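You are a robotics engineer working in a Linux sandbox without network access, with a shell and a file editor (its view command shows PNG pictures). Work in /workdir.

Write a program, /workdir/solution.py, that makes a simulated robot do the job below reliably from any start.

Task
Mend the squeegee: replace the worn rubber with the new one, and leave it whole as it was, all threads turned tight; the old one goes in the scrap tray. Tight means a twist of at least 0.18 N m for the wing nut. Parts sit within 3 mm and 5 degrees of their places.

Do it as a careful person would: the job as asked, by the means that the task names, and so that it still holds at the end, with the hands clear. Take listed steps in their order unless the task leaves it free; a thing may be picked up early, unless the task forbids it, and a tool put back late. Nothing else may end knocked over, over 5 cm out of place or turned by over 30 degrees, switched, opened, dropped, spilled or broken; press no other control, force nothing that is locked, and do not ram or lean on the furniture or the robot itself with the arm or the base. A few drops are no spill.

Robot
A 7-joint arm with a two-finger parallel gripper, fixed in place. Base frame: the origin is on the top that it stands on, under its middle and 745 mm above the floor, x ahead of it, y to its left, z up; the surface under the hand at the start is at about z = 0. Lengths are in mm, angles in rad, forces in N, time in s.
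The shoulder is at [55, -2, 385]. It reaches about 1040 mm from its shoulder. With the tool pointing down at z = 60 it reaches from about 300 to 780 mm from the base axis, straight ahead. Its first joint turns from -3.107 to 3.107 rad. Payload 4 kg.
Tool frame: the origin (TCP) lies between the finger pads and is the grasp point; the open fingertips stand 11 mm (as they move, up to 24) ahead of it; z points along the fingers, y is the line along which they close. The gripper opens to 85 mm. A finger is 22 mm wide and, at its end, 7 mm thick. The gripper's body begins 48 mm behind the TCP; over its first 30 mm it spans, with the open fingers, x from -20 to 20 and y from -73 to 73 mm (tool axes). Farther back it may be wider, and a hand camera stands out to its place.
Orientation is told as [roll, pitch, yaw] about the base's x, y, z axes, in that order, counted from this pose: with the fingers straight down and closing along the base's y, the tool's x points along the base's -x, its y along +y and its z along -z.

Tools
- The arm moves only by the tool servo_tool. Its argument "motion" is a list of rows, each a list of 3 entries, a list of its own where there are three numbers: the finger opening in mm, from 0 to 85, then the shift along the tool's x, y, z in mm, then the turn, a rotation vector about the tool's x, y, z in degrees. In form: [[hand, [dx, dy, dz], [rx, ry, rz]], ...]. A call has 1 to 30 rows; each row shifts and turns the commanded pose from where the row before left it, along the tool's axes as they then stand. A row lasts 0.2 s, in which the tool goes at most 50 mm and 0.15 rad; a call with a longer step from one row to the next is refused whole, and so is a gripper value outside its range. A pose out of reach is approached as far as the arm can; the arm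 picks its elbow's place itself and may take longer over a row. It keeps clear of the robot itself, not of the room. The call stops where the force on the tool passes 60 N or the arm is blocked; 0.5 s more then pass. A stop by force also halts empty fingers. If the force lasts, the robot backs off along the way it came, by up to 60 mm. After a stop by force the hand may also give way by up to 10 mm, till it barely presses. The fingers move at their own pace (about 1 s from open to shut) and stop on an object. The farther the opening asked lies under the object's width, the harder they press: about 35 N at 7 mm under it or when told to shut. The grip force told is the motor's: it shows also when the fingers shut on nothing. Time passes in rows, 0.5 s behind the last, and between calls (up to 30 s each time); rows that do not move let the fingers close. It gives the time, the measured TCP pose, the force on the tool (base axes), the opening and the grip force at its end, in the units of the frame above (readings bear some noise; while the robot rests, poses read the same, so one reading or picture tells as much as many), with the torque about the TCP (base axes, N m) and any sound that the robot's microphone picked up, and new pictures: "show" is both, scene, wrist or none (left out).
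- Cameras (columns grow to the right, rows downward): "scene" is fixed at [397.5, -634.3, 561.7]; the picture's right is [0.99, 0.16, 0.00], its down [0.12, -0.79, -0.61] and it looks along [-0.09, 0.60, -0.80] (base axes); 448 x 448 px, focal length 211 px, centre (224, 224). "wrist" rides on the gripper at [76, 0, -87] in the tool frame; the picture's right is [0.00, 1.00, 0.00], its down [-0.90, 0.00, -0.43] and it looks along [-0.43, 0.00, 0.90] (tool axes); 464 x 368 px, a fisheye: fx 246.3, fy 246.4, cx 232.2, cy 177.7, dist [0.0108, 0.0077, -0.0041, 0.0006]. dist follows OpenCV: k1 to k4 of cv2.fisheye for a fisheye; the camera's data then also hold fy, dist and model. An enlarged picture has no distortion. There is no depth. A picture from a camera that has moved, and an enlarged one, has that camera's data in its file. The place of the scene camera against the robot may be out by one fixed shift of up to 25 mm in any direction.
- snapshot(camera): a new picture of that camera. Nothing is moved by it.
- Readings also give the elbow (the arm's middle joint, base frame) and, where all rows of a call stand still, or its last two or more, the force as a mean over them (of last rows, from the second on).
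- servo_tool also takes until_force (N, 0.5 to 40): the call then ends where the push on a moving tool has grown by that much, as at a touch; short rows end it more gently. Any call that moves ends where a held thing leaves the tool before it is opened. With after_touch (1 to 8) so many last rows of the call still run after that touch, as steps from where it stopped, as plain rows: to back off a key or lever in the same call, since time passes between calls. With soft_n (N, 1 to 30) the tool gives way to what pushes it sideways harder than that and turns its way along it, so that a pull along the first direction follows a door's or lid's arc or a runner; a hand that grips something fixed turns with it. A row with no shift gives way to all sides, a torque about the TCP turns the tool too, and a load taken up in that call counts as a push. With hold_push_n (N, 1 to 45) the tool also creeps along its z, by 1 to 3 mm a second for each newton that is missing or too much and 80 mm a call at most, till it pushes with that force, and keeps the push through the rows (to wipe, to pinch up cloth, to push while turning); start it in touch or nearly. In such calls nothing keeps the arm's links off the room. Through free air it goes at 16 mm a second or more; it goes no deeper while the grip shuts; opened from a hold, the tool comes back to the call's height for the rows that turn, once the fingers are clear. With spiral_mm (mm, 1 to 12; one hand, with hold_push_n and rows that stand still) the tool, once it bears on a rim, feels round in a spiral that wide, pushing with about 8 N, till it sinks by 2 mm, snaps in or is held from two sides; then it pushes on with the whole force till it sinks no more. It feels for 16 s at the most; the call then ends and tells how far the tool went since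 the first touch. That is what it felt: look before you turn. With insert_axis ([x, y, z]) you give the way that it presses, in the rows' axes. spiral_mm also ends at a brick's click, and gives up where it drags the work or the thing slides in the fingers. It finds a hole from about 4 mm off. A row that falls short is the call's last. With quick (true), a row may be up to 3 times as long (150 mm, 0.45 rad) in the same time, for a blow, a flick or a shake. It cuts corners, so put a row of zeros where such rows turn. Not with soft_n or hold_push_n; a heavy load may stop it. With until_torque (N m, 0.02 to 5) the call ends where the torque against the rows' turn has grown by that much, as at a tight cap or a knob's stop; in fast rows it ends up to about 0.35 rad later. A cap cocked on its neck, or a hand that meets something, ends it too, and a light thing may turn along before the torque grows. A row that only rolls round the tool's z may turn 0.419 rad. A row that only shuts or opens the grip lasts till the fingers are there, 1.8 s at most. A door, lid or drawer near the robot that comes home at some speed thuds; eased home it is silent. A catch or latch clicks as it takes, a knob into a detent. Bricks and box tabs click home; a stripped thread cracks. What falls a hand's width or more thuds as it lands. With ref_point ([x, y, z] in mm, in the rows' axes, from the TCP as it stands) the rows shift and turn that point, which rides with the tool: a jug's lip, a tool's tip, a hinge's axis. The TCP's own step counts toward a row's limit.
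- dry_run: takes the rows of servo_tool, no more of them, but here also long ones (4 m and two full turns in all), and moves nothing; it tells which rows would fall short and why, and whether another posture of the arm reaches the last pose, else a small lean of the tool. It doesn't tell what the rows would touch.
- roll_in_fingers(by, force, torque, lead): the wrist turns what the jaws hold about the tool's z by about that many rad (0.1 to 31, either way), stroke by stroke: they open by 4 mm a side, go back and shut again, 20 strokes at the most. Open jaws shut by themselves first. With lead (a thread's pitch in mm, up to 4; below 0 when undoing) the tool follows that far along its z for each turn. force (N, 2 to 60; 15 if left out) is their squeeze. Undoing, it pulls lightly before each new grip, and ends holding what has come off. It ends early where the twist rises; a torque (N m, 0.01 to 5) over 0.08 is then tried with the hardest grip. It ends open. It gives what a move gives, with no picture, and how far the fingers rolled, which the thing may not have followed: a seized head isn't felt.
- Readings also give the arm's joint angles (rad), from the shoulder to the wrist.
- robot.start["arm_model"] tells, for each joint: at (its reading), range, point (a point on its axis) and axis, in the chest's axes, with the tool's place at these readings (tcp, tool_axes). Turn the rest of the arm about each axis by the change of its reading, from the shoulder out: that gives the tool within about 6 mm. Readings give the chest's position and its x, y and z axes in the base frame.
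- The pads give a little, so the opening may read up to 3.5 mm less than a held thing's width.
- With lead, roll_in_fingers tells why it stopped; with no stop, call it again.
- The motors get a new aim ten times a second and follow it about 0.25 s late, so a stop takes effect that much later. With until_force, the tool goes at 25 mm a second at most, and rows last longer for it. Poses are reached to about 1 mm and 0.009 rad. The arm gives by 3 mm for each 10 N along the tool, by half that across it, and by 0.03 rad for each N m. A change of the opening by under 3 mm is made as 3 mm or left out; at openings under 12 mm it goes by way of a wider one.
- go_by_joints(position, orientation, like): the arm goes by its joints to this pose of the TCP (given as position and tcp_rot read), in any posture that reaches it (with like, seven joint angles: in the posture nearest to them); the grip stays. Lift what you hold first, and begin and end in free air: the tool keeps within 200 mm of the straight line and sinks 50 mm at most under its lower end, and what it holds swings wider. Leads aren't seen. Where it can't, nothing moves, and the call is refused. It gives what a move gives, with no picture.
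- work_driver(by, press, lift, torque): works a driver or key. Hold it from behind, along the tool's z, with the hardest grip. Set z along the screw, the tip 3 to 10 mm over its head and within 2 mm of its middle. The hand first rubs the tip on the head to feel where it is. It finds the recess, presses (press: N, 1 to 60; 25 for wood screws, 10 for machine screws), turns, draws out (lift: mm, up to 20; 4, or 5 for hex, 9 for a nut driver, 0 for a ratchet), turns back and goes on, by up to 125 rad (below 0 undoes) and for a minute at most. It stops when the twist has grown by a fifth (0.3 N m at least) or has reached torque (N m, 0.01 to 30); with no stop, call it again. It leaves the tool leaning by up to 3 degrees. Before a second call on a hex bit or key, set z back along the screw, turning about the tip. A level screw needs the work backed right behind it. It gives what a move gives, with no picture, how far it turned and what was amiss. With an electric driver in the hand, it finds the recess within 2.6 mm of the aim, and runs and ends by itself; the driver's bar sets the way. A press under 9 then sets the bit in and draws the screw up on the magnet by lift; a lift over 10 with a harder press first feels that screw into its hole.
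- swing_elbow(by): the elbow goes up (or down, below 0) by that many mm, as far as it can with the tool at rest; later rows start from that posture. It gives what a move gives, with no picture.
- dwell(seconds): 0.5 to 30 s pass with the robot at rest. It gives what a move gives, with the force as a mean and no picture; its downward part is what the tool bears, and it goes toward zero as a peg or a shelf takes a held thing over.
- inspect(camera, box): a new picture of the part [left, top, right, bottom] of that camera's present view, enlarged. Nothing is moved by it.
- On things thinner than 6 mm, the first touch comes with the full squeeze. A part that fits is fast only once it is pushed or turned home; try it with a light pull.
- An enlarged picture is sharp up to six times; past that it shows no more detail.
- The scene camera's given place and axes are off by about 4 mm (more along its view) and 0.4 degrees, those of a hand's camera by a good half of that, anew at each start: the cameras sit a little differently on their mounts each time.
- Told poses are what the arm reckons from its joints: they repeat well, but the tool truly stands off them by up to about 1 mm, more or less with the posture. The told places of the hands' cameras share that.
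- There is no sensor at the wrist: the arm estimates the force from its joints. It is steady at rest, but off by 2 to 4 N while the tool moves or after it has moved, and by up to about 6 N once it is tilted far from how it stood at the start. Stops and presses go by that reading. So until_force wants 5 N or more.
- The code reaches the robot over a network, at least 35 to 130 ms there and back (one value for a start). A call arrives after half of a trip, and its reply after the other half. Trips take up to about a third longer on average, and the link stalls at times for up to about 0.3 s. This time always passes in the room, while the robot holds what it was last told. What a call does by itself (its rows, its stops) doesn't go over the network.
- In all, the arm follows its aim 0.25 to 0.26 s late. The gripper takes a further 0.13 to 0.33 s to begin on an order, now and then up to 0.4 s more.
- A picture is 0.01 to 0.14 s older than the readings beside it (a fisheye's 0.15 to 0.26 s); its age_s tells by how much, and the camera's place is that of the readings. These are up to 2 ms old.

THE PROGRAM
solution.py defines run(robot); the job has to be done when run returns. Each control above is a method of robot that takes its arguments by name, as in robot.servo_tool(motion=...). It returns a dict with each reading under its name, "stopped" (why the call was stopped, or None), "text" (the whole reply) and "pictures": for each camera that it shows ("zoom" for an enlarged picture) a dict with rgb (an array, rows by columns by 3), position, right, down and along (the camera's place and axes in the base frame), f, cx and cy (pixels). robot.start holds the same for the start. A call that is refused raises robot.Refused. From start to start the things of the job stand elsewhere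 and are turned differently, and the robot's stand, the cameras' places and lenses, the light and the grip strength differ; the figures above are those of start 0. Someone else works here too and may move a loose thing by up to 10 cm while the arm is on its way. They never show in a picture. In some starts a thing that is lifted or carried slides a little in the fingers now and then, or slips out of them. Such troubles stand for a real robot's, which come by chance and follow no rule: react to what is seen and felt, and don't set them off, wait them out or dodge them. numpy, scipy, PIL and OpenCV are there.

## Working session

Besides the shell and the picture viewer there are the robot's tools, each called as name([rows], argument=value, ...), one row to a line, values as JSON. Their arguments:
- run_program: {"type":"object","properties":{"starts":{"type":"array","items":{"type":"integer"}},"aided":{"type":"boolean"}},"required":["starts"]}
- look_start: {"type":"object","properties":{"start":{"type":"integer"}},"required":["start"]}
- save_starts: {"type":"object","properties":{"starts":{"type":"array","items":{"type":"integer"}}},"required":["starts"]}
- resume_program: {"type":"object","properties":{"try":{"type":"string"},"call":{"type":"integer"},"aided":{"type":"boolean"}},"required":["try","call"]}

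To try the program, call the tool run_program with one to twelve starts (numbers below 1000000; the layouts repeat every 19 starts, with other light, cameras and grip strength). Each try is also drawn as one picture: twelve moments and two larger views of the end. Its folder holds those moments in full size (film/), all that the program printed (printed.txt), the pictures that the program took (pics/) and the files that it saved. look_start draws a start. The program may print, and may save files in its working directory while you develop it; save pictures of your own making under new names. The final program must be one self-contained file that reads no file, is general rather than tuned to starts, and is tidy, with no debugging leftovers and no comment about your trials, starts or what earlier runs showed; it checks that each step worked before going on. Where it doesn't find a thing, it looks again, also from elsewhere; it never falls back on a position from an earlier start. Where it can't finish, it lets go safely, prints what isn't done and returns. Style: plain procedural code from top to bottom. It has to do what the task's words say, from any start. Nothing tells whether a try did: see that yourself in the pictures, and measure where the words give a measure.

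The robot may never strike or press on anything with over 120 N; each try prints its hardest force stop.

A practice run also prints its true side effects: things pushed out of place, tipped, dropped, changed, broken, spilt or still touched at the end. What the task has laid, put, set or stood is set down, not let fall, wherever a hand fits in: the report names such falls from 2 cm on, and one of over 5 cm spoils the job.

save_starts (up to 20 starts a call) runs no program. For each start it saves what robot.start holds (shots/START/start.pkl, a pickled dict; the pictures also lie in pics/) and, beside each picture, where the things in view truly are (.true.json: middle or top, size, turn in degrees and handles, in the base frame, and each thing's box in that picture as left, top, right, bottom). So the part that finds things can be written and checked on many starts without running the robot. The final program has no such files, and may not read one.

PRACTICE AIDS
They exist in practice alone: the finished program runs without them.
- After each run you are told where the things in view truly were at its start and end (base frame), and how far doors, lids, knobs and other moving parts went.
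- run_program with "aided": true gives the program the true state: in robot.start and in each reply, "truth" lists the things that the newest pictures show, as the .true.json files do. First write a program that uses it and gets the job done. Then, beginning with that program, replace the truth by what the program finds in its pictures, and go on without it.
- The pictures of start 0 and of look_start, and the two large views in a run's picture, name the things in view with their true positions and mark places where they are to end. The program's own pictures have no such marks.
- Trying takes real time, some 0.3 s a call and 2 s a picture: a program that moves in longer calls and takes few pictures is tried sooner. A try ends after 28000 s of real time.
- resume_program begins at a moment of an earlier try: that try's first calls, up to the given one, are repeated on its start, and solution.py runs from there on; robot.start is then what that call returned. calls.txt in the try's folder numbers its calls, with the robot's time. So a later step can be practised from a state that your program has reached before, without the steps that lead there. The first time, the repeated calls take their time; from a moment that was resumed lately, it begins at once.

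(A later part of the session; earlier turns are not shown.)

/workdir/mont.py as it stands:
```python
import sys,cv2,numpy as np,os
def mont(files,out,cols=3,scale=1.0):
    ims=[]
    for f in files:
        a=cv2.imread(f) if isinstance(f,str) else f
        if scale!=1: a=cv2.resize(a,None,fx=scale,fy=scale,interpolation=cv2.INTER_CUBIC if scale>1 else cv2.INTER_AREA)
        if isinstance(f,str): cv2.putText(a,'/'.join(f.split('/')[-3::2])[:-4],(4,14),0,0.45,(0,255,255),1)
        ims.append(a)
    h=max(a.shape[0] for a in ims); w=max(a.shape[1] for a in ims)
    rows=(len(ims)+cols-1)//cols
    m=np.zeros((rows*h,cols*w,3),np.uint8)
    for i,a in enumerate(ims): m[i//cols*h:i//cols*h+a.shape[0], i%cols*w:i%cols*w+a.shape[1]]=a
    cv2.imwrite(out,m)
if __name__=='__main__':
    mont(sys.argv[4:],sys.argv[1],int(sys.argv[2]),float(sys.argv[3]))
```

View /workdir/tmp/a.png

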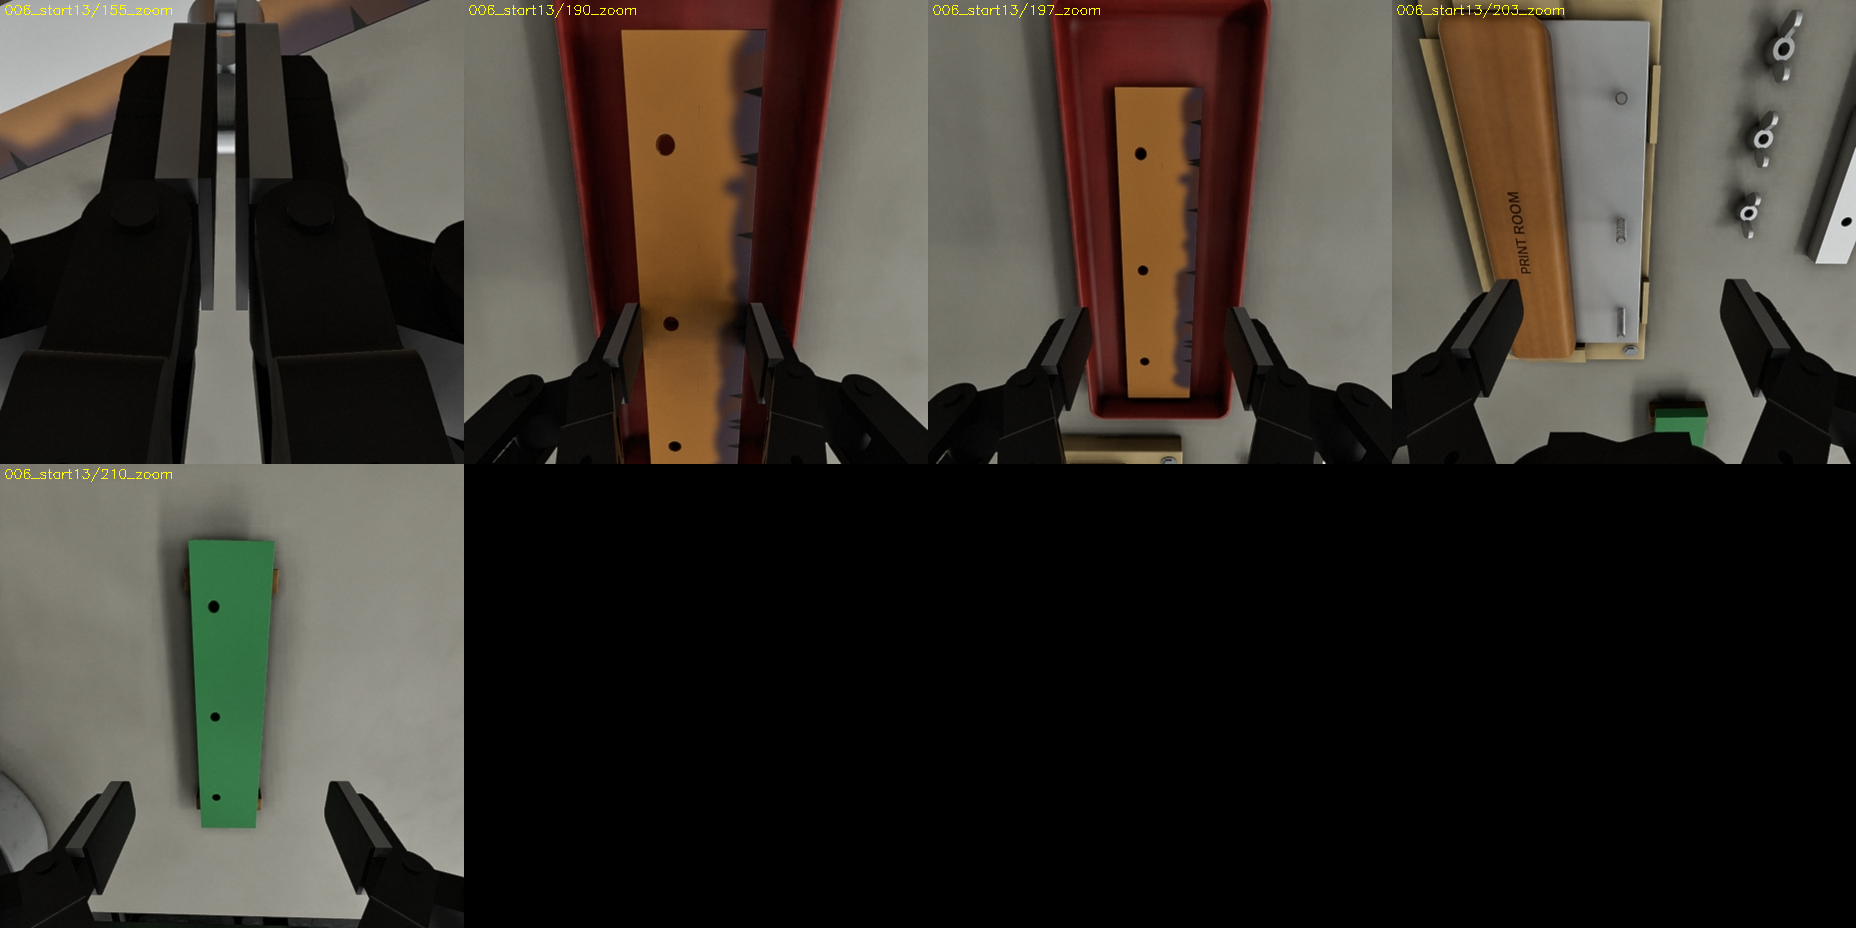

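```bash
cd /workdir; cat > pk.py <<'EOF'
import sys,re,pickle,cv2,os
from mont import mont
_c={}
def load(d):
    if d not in _c: _c[d]=pickle.load(open(f'runs/{d}/log.pkl','rb'))
    return _c[d]
def picks(d,tags,kind='zoom'):
    L=load(d); out=[]
    for l in open(f'runs/{d}/notes.txt'):
        m=re.match(r'(\d+) [\d.]+ look (.*?)( \[|$)',l)
        if m and re.fullmatch(tags,m.group(2)):
            n=int(m.group(1))
            for k in (n,n-1):
                if kind in L[k][2].get('pictures',{}):
                    cur=[L[j][2] for j in range(k+1) if 'position' in L[j][2]][-1]
                    out.append((f'{d} {k} {m.group(2)}',L[k][2]['pictures'][kind],cur,L[k][2].get('truth'))); break
    return out
def label(t,rgb):
    a=rgb[...,::-1].copy(); cv2.putText(a,t,(4,14),0,0.45,(0,255,255),1); return a
if __name__=='__main__':
    fs=[]
    for d in sys.argv[5:]: fs+=picks(d,sys.argv[3],sys.argv[4])
    print(len(fs)); mont([label(t,p['rgb']) for t,p,_,_ in fs],'tmp/a.png',int(sys.argv[1]),float(sys.argv[2]))
EOF
python3 pk.py 4 1 'calib|bar (hover|held|over|done)|old hover|studs|new (held|over|done)|end' zoom 006_start13; cp tmp/a.png tmp/b.png; python3 pk.py 6 0.66 'nut.*|thre.*' zoom 006_start13
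```

```text
17
27
```

View /workdir/tmp/b.png

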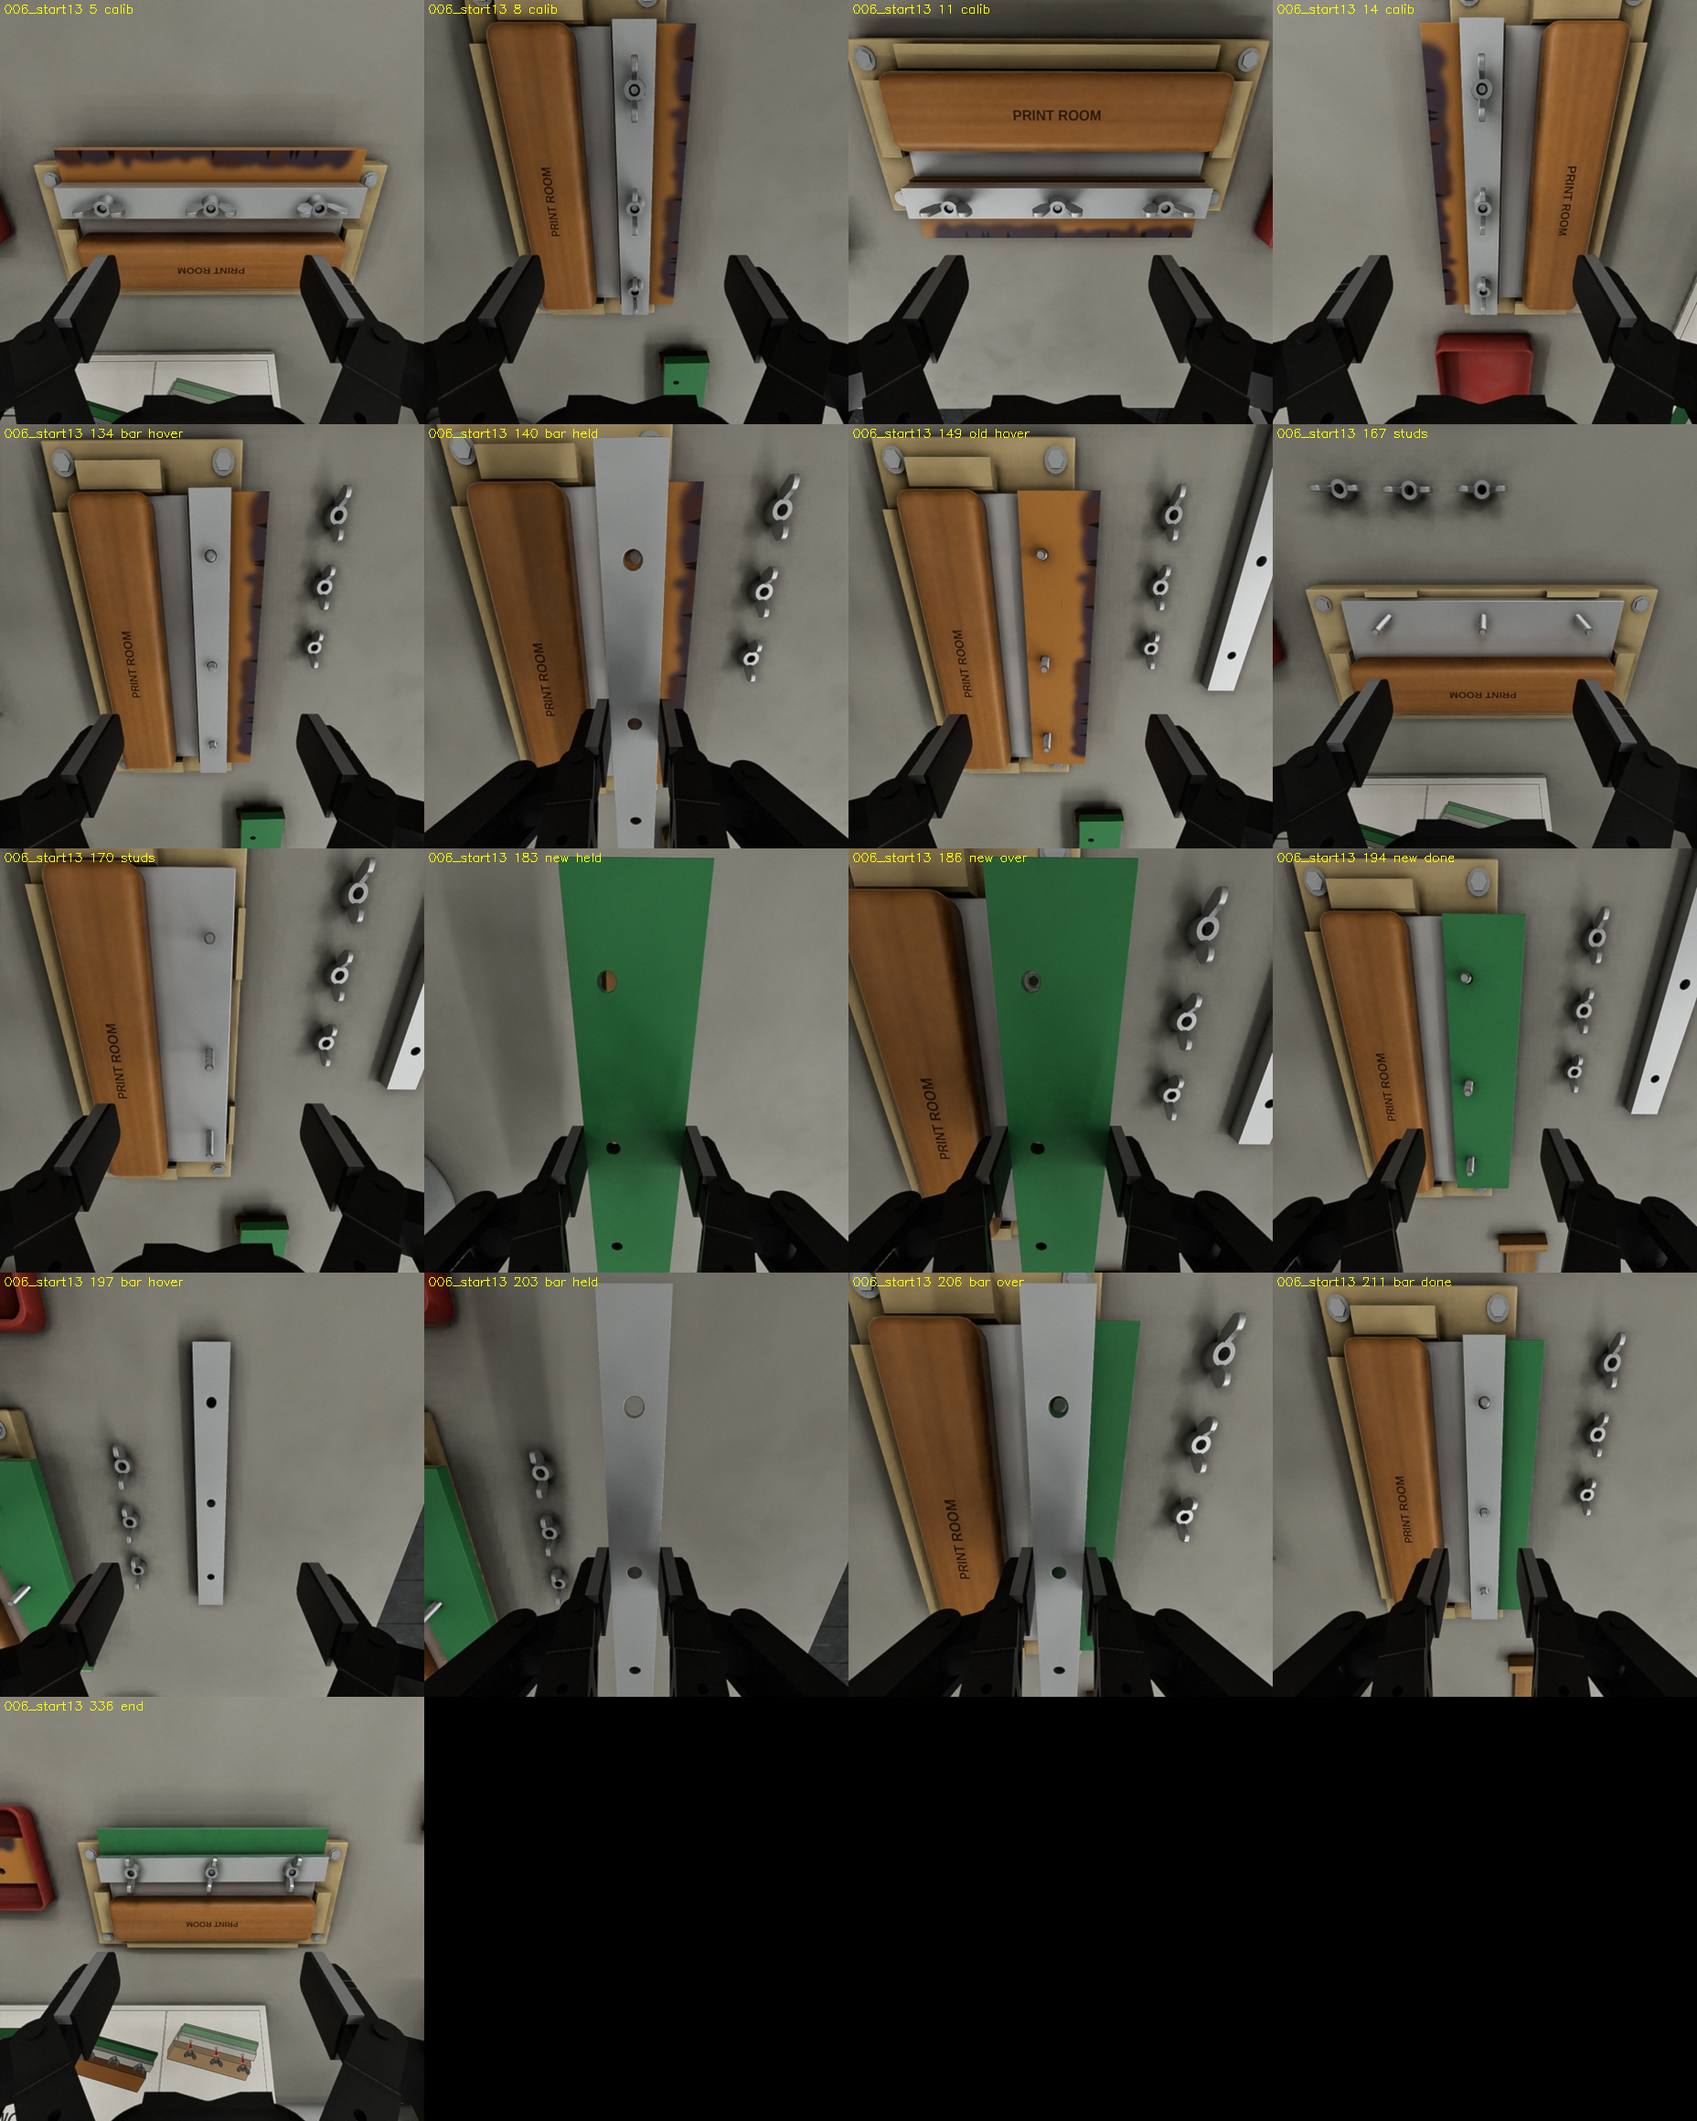

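View /workdir/tmp/a.png

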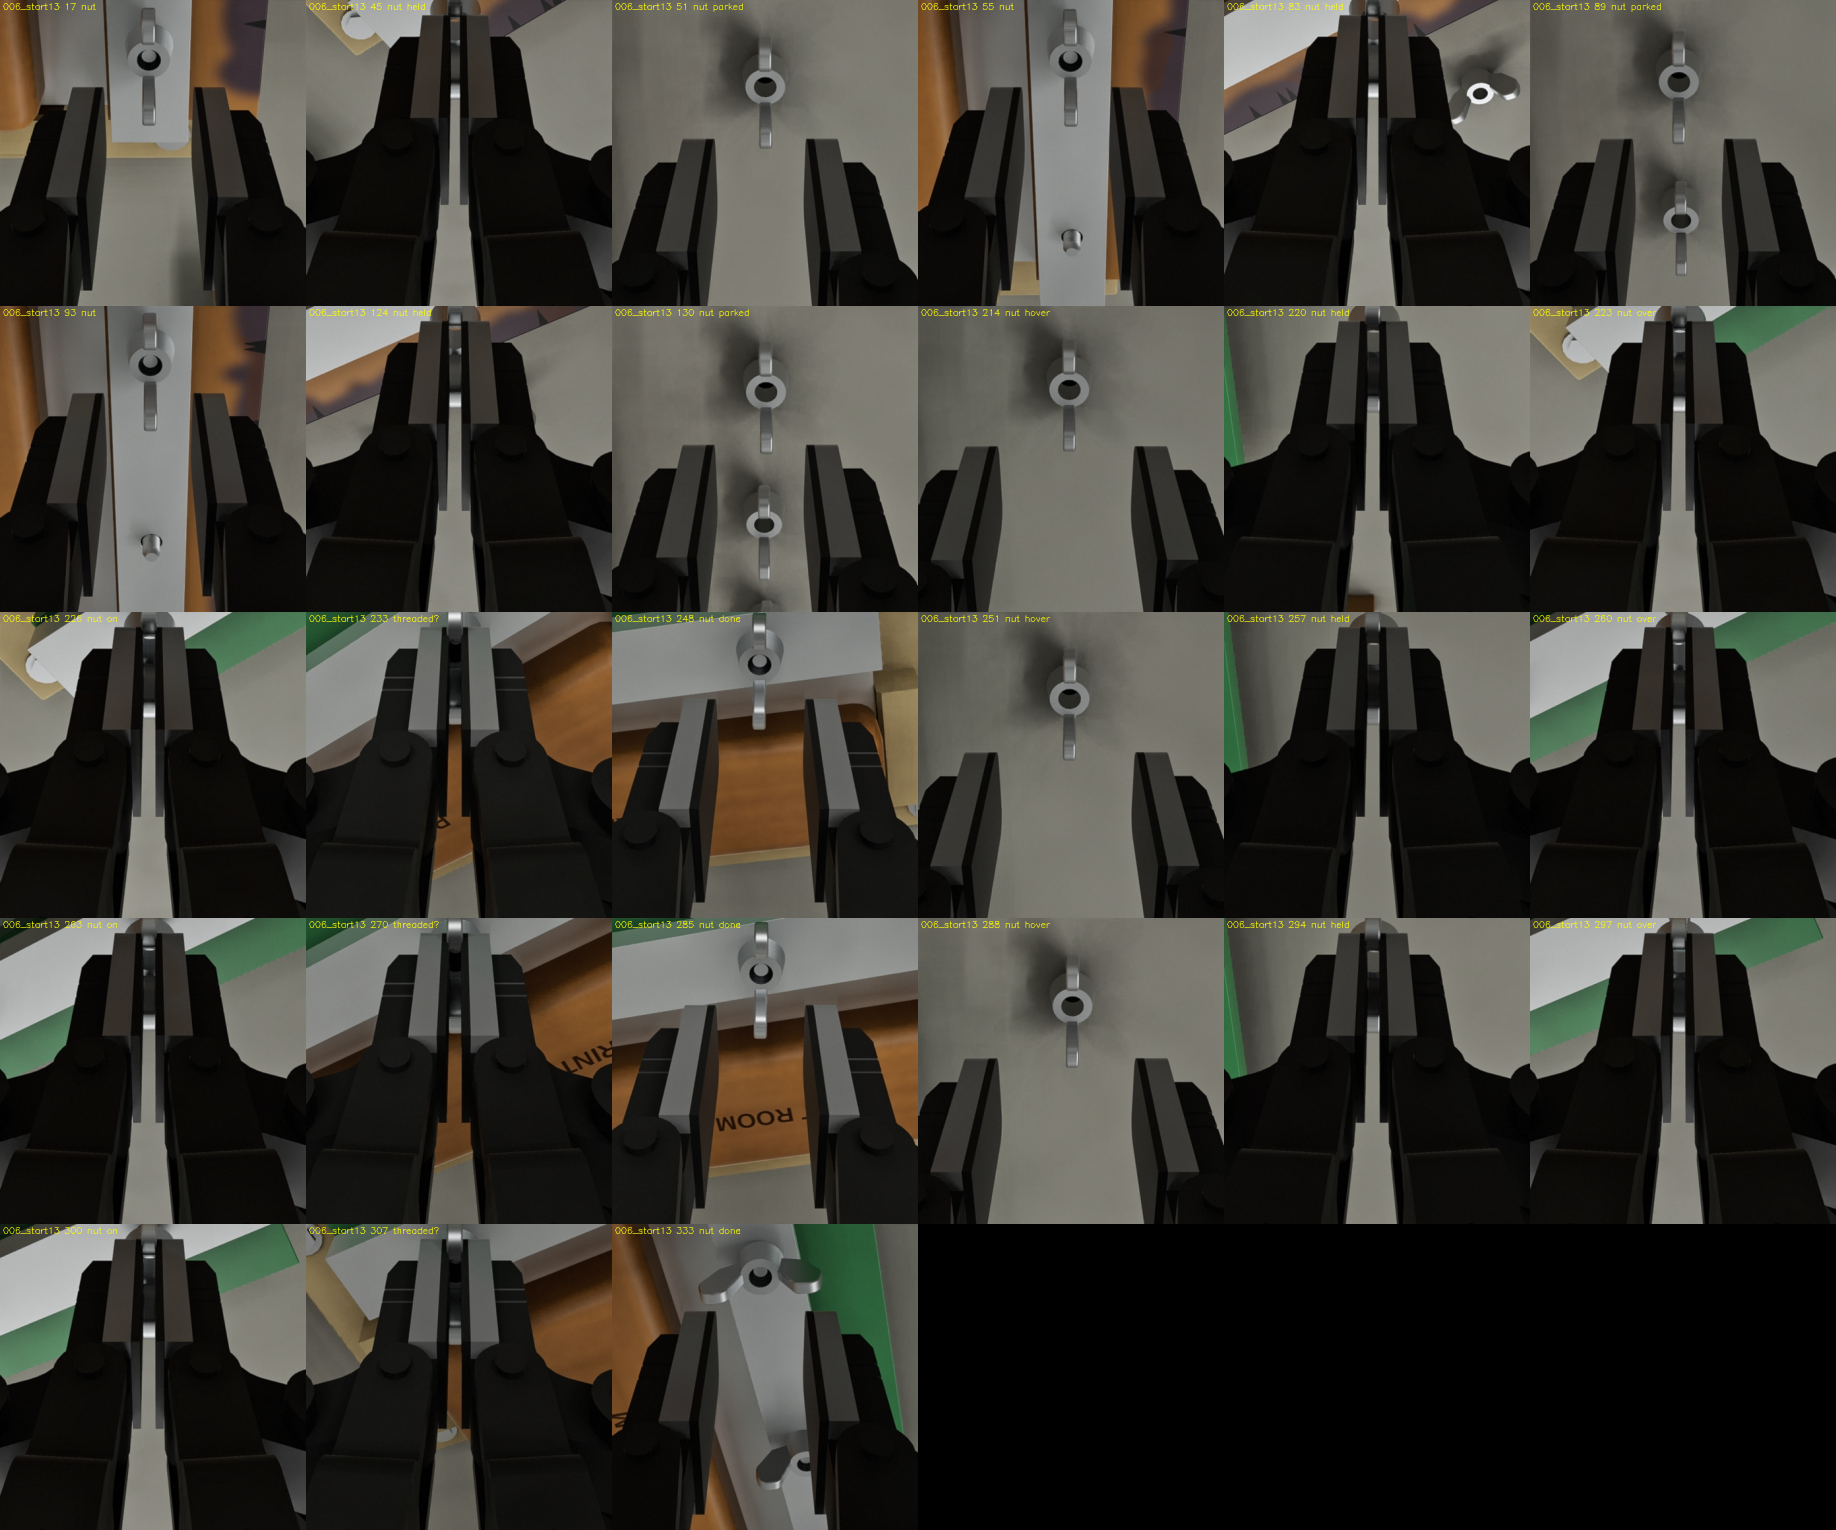

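```bash
cd /workdir && ls && cat motion.py && cat aided.py && cat devlog.py
```

```text
aided.py
devlog.py
ev.py
geo.py
hist.py
lib0.py
mont.py
motion.py
nt.sh
pics
pk.py
runs
shots
solution.py
start0
tmp
import math

import cv2
import numpy as np
from scipy.optimize import least_squares
from scipy.spatial.transform import Rotation

UP = np.array([0.0, 0.0, 1.0])
FINGERS_DOWN = np.diag([-1.0, 1.0, -1.0])
STILL = [0.0, 0.0, 0.0]
arm = {}

def wrap(a):
    return (a + math.pi) % (2 * math.pi) - math.pi

def rot(v):
    return Rotation.from_rotvec(v).as_matrix()

def rotvec(R):
    return Rotation.from_matrix(R).as_rotvec()

def pose(p, R):
    T = np.eye(4)
    T[:3, :3], T[:3, 3] = R, p
    return T

def shift(x, y, z):
    return pose([x, y, z], np.eye(3))

def turn(x, y, z):
    return pose(STILL, rot([x, y, z]))

def apply(T, points):
    return np.asarray(points, float) @ T[:3, :3].T + T[:3, 3]

def upright(p, yaw):
    return pose(p, rot(yaw * UP) @ FINGERS_DOWN)

def raised(T, dz):
    return shift(0, 0, dz) @ T

def tool_pose(reply):
    return pose(reply["position"], Rotation.from_euler("xyz", reply["tcp_rot"]).as_matrix() @ FINGERS_DOWN)

def tip_length(opening):
    return float(np.interp(opening, [0, 14, 24, 35, 50, 60, 72, 85], [24.0, 24.2, 24.0, 23.0, 20.9, 18.9, 15.5, 10.8]))

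def lean_and_yaw(T):
    axis = np.cross(-UP, T[:3, 2])
    lean = axis / max(np.linalg.norm(axis), 1e-9) * math.acos(np.clip(-T[2, 2], -1, 1))
    flat = rot(-lean) @ T[:3, :3] @ FINGERS_DOWN
    return lean, math.atan2(flat[1, 0], flat[0, 0])

def wrist_centre(T):
    return T[:3, 3] - arm["hand_length"] * T[:3, 2] - arm["shoulder"]

def bearing(T):
    w = wrist_centre(T)
    return math.atan2(w[1], w[0])

def wrist_roll(T):
    return wrap(lean_and_yaw(T)[1] - bearing(T) - math.pi)

def begin(robot):
    s = robot.start
    m = s["arm_model"]
    arm["shoulder"] = np.array([m["point"][0][0], m["point"][0][1], m["point"][1][2]]) + s["chest position"]
    arm["hand_length"] = float(np.linalg.norm(np.subtract(m["point"][5], m["tcp"])))
    arm["aim"], arm["hand"], arm["reply"] = tool_pose(s), min(s["grip_width"], 85.0), s

def present_roll():
    joint = arm["reply"]["joint angles"][6]
    return joint + wrap(wrist_roll(arm["aim"]) - joint)

def send(robot, poses, hands, **options):
    """Runs rows through the given poses."""
    for i in range(0, len(poses), 30):
        rows, last = [], arm["aim"]
        for T, hand in zip(poses[i:i + 30], hands[i:i + 30]):
            step = np.linalg.inv(last) @ T
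            rows.append([float(hand), np.round(step[:3, 3], 4).tolist(), np.round(np.degrees(rotvec(step[:3, :3])), 4).tolist()])
            last = T
        reply = robot.servo_tool(motion=rows, show="none", **options)
        now = tool_pose(reply)
        arm["reply"], arm["hand"] = reply, rows[-1][0]
        off = np.linalg.inv(last) @ now
        if reply["stopped"] or "hold_push_n" in options or "out of reach" in reply["text"]:
            arm["aim"] = now
            return reply
        arm["aim"] = last
    return reply

def line(A, B, step=40.0):
    v = rotvec(A[:3, :3].T @ B[:3, :3])
    n = max(1, math.ceil(max(np.linalg.norm(B[:3, 3] - A[:3, 3]) / step, np.linalg.norm(v) / 0.14)))
    return [pose(A[:3, 3] + (B[:3, 3] - A[:3, 3]) * k / n, A[:3, :3] @ rot(v * k / n)) for k in range(1, n + 1)]

def move(robot, T, hand=None, step=40.0, **options):
    poses = line(arm["aim"], T, step)
    return send(robot, poses, [arm["hand"] if hand is None else hand] * len(poses), **options)

def grip(robot, hand):
    return send(robot, [arm["aim"]], [hand])

def route(A, B, roll_a, step=40.0):
    (lean_a, yaw_a), (lean_b, yaw_b) = lean_and_yaw(A), lean_and_yaw(B)
    roll_b = wrist_roll(B)
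    if abs(roll_b) > 2.95 and abs(roll_b - roll_a) > math.pi:
        roll_b -= math.copysign(2 * math.pi, roll_b)
    spin = bearing(B) - bearing(A) + roll_b - roll_a
    a, b = A[:3, 3], B[:3, 3]
    if np.linalg.norm(a - b) < 1e-6 and np.linalg.norm(lean_a) + np.linalg.norm(lean_b) < 1e-6:
        n = max(1, math.ceil(abs(spin) / 0.4))
    else:
        n = max(1, math.ceil(max(1.15 * np.linalg.norm(b - a) / step, math.hypot(spin, np.linalg.norm(lean_b - lean_a)) / 0.14)))
    centre = arm["shoulder"][:2]
    nearest = min(300.0, np.linalg.norm(a[:2] - centre), np.linalg.norm(b[:2] - centre))
    poses = []
    for k in range(1, n + 1):
        p = a + (b - a) * k / n
        out = p[:2] - centre
        p[:2] = centre + out * max(1.0, nearest / max(np.linalg.norm(out), 1.0))
        poses.append(pose(p, rot(lean_a + (lean_b - lean_a) * k / n) @ rot((yaw_a + spin * k / n) * UP) @ FINGERS_DOWN))
    return poses

def travel(robot, T, hand=None, height=None, step=40.0):
    A = arm["aim"]
    z = max(A[2, 3], T[2, 3]) if height is None else max(height, A[2, 3])
    high_a, high_b = raised(A, z - A[2, 3]), raised(T, max(z - T[2, 3], 0))
    poses = line(A, high_a, step) if z - A[2, 3] > 0.01 else []
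    poses += route(high_a, high_b, present_roll(), step)
    if high_b[2, 3] - T[2, 3] > 0.01:
        poses += line(high_b, T, step)
    return send(robot, poses + [T], [arm["hand"] if hand is None else hand] * (len(poses) + 1))

def easy_yaw(p, yaw, prefer=0.0):
    return min((upright(p, yaw + k * math.pi) for k in (0, 1)), key=lambda T: abs(wrap(wrist_roll(T) - prefer)))

def truth(r, name):
    return [x for x in r['truth'] if x['name'] == name]

def look(robot, tag, box=None):
    r = robot.snapshot(camera='wrist')
    if box: robot.inspect(camera='wrist', box=box)
    note('look', tag, [(x['name'], x.get('centre'), x['yaw'], x.get('tilt')) for x in r['truth'] if x['name'] in ('new rubber', 'worn rubber', 'clamp bar', 'wing nut', 'scrap tray')])
    return r

def spin(robot, angle, dz, **kw):
    n = max(1, math.ceil(abs(angle) / kw.pop('pace', 0.4)))
    A = arm['aim']
    return [raised(A, dz * k / n) @ turn(0, 0, -angle * k / n) for k in range(1, n + 1)]

def stroke(robot, back, angle, **kw):
    A = arm['aim']
    poses = [A, raised(A, 10)]
    n = math.ceil(abs(back) / 0.4)
    poses += [raised(A, 10) @ turn(0, 0, -back * k / n) for k in range(1, n + 1)]
    B = A @ turn(0, 0, -back)
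    poses += [poses[-1], B, B]
    hands = [16] * (len(poses) - 1) + [0]
    if angle:
        n = math.ceil(abs(angle) / 0.4)
        poses += [raised(B, angle / 2 / math.pi * k / n) @ turn(0, 0, -angle * k / n) for k in range(1, n + 1)]
        hands += [0] * n
    return send(robot, poses, hands, **kw)

def run(robot):
    begin(robot)
    note('readable', _os.path.exists('/workdir/motion.py'), _os.getcwd())
    s = robot.start
    bar, = truth(s, 'clamp bar')
    psi = math.radians(bar['yaw'])
    F = pose([bar['centre'][0], bar['centre'][1], 0], rot(psi * UP))
    at = lambda x, y, z: apply(F, [x, y, z])
    travel(robot, easy_yaw(at(0, 0, 320), psi + math.pi / 2), 85)
    look(robot, 'overview')
    for k in range(4):
        roll0 = present_roll()
        T = easy_yaw(at(0, 0, 130), psi + math.pi / 2) if k == 0 else T @ turn(0, 0, math.pi / 2 * d)
        if k == 0: d = 1 if roll0 > 0 else -1
        if abs(wrist_roll(T)) > 2.9: continue
        travel(robot, T)
        look(robot, 'calib', [82, 30, 382, 330])
    parks = []
    for i, x in enumerate((-75, 0, 75)):
        T = easy_yaw(at(x, 0, 81), psi)
        travel(robot, raised(T, 25), 20)
        look(robot, 'nut', [172, 170, 292, 290])
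        move(robot, T); grip(robot, 0); state('nut grip')
        first = math.pi / 2 - present_roll()
        poses = spin(robot, first, first / 2 / math.pi)
        send(robot, poses, [0] * len(poses)); state('first')
        done = first
        if i == 2:
            T0 = arm['aim']
            move(robot, raised(T0, 4), step=2); state('hard pull'); look(robot, 'pull')
            move(robot, T0)
        while True:
            stroke(robot, -math.pi, math.pi); done += math.pi
            if done > 4.6 * 2 * math.pi:
                T0 = arm['aim']
                move(robot, raised(T0, 2.5)); state('pull %.2f' % (done / 2 / math.pi))
                if done > 6.2 * 2 * math.pi: break
                move(robot, T0); state('back')
        move(robot, raised(arm['aim'], 14), step=10); state('lifted')
        look(robot, 'nut held', [172, 200, 292, 320])
        P = easy_yaw(at(50 * i, -90, 36), psi)
        travel(robot, raised(P, 8), step=25); state('carried')
        move(robot, raised(P, -4), step=2, until_force=6); state('set down')
        grip(robot, 20)
        move(robot, raised(P, 40)); look(robot, 'nut parked', [172, 150, 292, 270])
        move(robot, raised(P, 70))
        parks.append(P)
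    T = easy_yaw(at(0, 0, 35 + 24), psi)
    travel(robot, raised(T, 70), 85); look(robot, 'bar hover', [82, 10, 382, 310])
    move(robot, raised(T, 25), 36); move(robot, T, step=15); state('bar down'); grip(robot, 0); state('bar grip')
    move(robot, raised(T, 45), step=10); state('bar lifted'); look(robot, 'bar held', [82, 10, 382, 310])
    B = easy_yaw(at(70, -160, 26), psi)
    travel(robot, raised(B, 8), step=25); state('carried')
    move(robot, raised(B, -4), step=2, until_force=6); state('set down'); grip(robot, 36)
    move(robot, raised(B, 70)); look(robot, 'bar parked', [82, 10, 382, 310])
    T = easy_yaw(at(0, -11, 25.5 + 21.2), psi)
    travel(robot, raised(T, 80), 85); r = look(robot, 'old hover', [82, 10, 382, 310])
    D = raised(shift(*(at(305, 0, 0) - at(0, -11, 0))) @ T, -20)
    lean = 0
    sx = 1 if T[:3, 0] @ wrist_centre(D) < 0 else -1
    while np.linalg.norm(wrist_centre(D @ turn(0, -sx * lean, 0))) > 715: lean += 0.02
    L = shift(0, 0, 21.2 - 11 * math.sin(lean)) @ turn(0, -sx * lean, 0) @ shift(0, 0, -21.2)
    T, D = T @ L, D @ L
    note('lean', float(lean))
    move(robot, raised(T, 35), 60); move(robot, T, step=15); state('old down'); grip(robot, 0); state('old grip')
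    move(robot, raised(T, 40), step=10); state('old lifted'); look(robot, 'old held', [82, 10, 382, 310])
    travel(robot, raised(D, 30), step=25); state('carried'); look(robot, 'old over tray', [82, 10, 382, 310])
    move(robot, raised(D, 8), step=15)
    move(robot, raised(D, -4), step=2, until_force=6); state('set down'); grip(robot, 62)
    move(robot, raised(D, 70)); look(robot, 'old in tray', [82, 10, 382, 310])
    travel(robot, easy_yaw(at(0, 0, 130), psi + math.pi / 2), 85); look(robot, 'studs', [82, 30, 382, 330])
    travel(robot, easy_yaw(at(0, 0, 110), psi), 85); r = look(robot, 'studs', [82, 30, 382, 330])
    r = robot.snapshot(camera='scene')
    new, = truth(r, 'new rubber')
    for k in range(2):
        N = pose(new['centre'], rot(math.radians(new['yaw']) * UP))
        goal = F @ shift(0, -11, 28.5)
        best = None
        for side in (0, 1):
            for lean in np.arange(-0.5, 0.51, 0.02):
                G = shift(0, 0, -3 + 11 * abs(math.sin(lean))) @ turn(0, lean, 0) @ shift(0, 0, 21.2) @ upright(STILL, side * math.pi)
                cost = abs(lean) + sum(max(0, np.linalg.norm(wrist_centre(X @ G)) - 715) + 0.1 * wrist_roll(X @ G) ** 4 for X in (N, goal))
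                if best is None or cost < best[0]: best = cost, G, lean
        G = best[1]
        note('grasp', float(best[2]), float(wrist_roll(N @ G)), float(wrist_roll(goal @ G)))
        travel(robot, N @ G @ shift(0, 0, -90), 85, height=140); r = look(robot, 'new hover', [82, 10, 382, 310])
        new, = truth(r, 'new rubber')
    move(robot, N @ G @ shift(0, 0, -20), 64); move(robot, N @ G, step=10); state('new down'); grip(robot, 0); state('new grip')
    move(robot, raised(N @ G, 70), step=15); state('new lifted'); look(robot, 'new held', [82, 10, 382, 310])
    travel(robot, raised(goal @ G, 36), step=25); state('carried'); r = look(robot, 'new over', [82, 10, 382, 310])
    new, = truth(r, 'new rubber')
    bar = truth(r, 'squeegee handle')[0]
    goal = shift(bar['centre'][0], bar['centre'][1], 0) @ turn(0, 0, psi) @ shift(0, -46.5, 28.5)
    G = np.linalg.inv(pose(new['centre'], rot(math.radians(new['yaw']) * UP))) @ arm['aim']
    move(robot, raised(goal @ G, 36))
    move(robot, raised(goal @ G, -4), step=2, until_force=10); state('new inserted'); look(robot, 'new on', [82, 10, 382, 310])
    grip(robot, 60); move(robot, raised(goal @ G, 80)); look(robot, 'new done', [82, 10, 382, 310])
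    travel(robot, raised(B, 90), 85); r = look(robot, 'bar hover', [82, 10, 382, 310])
    b, = truth(r, 'clamp bar')
    B = easy_yaw([b['centre'][0], b['centre'][1], 26], math.radians(b['yaw']))
    move(robot, raised(B, 20), 36); move(robot, B, step=10); grip(robot, 0); state('bar grip')
    move(robot, raised(B, 70), step=15); look(robot, 'bar held', [82, 10, 382, 310])
    T = easy_yaw(at(0, 0, 59), psi)
    travel(robot, raised(T, 27), step=25); r = look(robot, 'bar over', [82, 10, 382, 310])
    move(robot, raised(T, -4), step=2, until_force=10); state('bar inserted')
    grip(robot, 36); move(robot, raised(T, 70)); look(robot, 'bar done', [82, 10, 382, 310])
    for i, x in enumerate((-75, 0, 75)):
        travel(robot, raised(parks[i], 40), 30, height=105); r = look(robot, 'nut hover', [172, 150, 292, 270])
        n = min(truth(r, 'wing nut'), key=lambda n: np.linalg.norm(np.array(n['centre'][:2]) - parks[i][:2, 3]))
        P = easy_yaw([n['centre'][0], n['centre'][1], 36], math.radians(n['yaw']))
        move(robot, raised(P, 12), 16); move(robot, P, step=8); grip(robot, 0); state('nut grip')
        move(robot, raised(P, 66), step=15); look(robot, 'nut held', [172, 200, 292, 320])
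        T = upright(at(x, 0, 87), 0)
        T = upright(at(x, 0, 87), bearing(T) + 1.5 * math.pi)
        travel(robot, raised(T, 8), step=25); look(robot, 'nut over', [172, 200, 292, 320])
        move(robot, raised(T, -4), step=1, until_force=6); state('nut on'); look(robot, 'nut on', [172, 200, 292, 320])
        move(robot, raised(arm['aim'], -1)); state('push')
        poses = spin(robot, -math.pi, -0.5)
        send(robot, poses, [0] * len(poses)); state('first')
        for k in range(16):
            if k < 8:
                stroke(robot, math.pi, -math.pi); state('stroke')
                if k == 2: look(robot, 'threaded?', [172, 200, 292, 320])
                continue
            stroke(robot, math.pi, 0); state('regrip')
            poses = spin(robot, -math.pi, -0.5, pace=0.15)
            r = send(robot, poses, [0] * len(poses), until_torque=0.3); state('tighten')
            if r['stopped']: break
        if i == 2:
            for k in range(15):
                send(robot, [arm['aim'] @ turn(0, 0, 0.04)], [0]); state('more')
        grip(robot, 20); state('opened')
        move(robot, raised(arm['aim'], 30)); look(robot, 'nut done', [172, 170, 292, 290])
    travel(robot, easy_yaw(at(0, 0, 200), psi + math.pi / 2), 85); look(robot, 'end', [82, 30, 382, 330])

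import pickle as _pickle, os as _os
class _Logged:
    def __init__(self, robot):
        self._r = robot; self.start = robot.start; self.Refused = robot.Refused; self.log = [('start', {}, robot.start)]
    def __getattr__(self, name):
        f = getattr(self._r, name)
        def call(**kw):
            r = f(**kw)
            self.log.append((name, kw, r))
            return r
        return call
_LOG = []
def note(*a):
    r = arm.get('reply', {})
    _LOG.append('%d %.1f ' % (len(_ROBOT[0].log) - 1, r.get('clock', 0)) + ' '.join(str(np.round(x, 2).tolist()) if isinstance(x, (np.ndarray, float)) else str(x) for x in a))
def state(tag):
    r = arm['reply']
    note(tag, 'p', r['position'], 'rot', r['tcp_rot'], 'F', r['contact_force'], 'T', r['wrist_torque'], 'w', r['grip_width'], 'g', r['grasp_force'], 'j7', r['joint angles'][6], (r['stopped'] or '')[:70], [l for l in r['text'].split('\n') if 'sound' in l or 'heard' in l or 'reach' in l])
_ROBOT = []
_run = run
def run(robot):
    lr = _Logged(robot); _ROBOT[:] = [lr]
    try:
        _run(lr)
    finally:
        with open('log.pkl', 'wb') as f: _pickle.dump(lr.log, f)
        with open('notes.txt', 'w') as f: f.write('\n'.join(_LOG) + '\n')
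```

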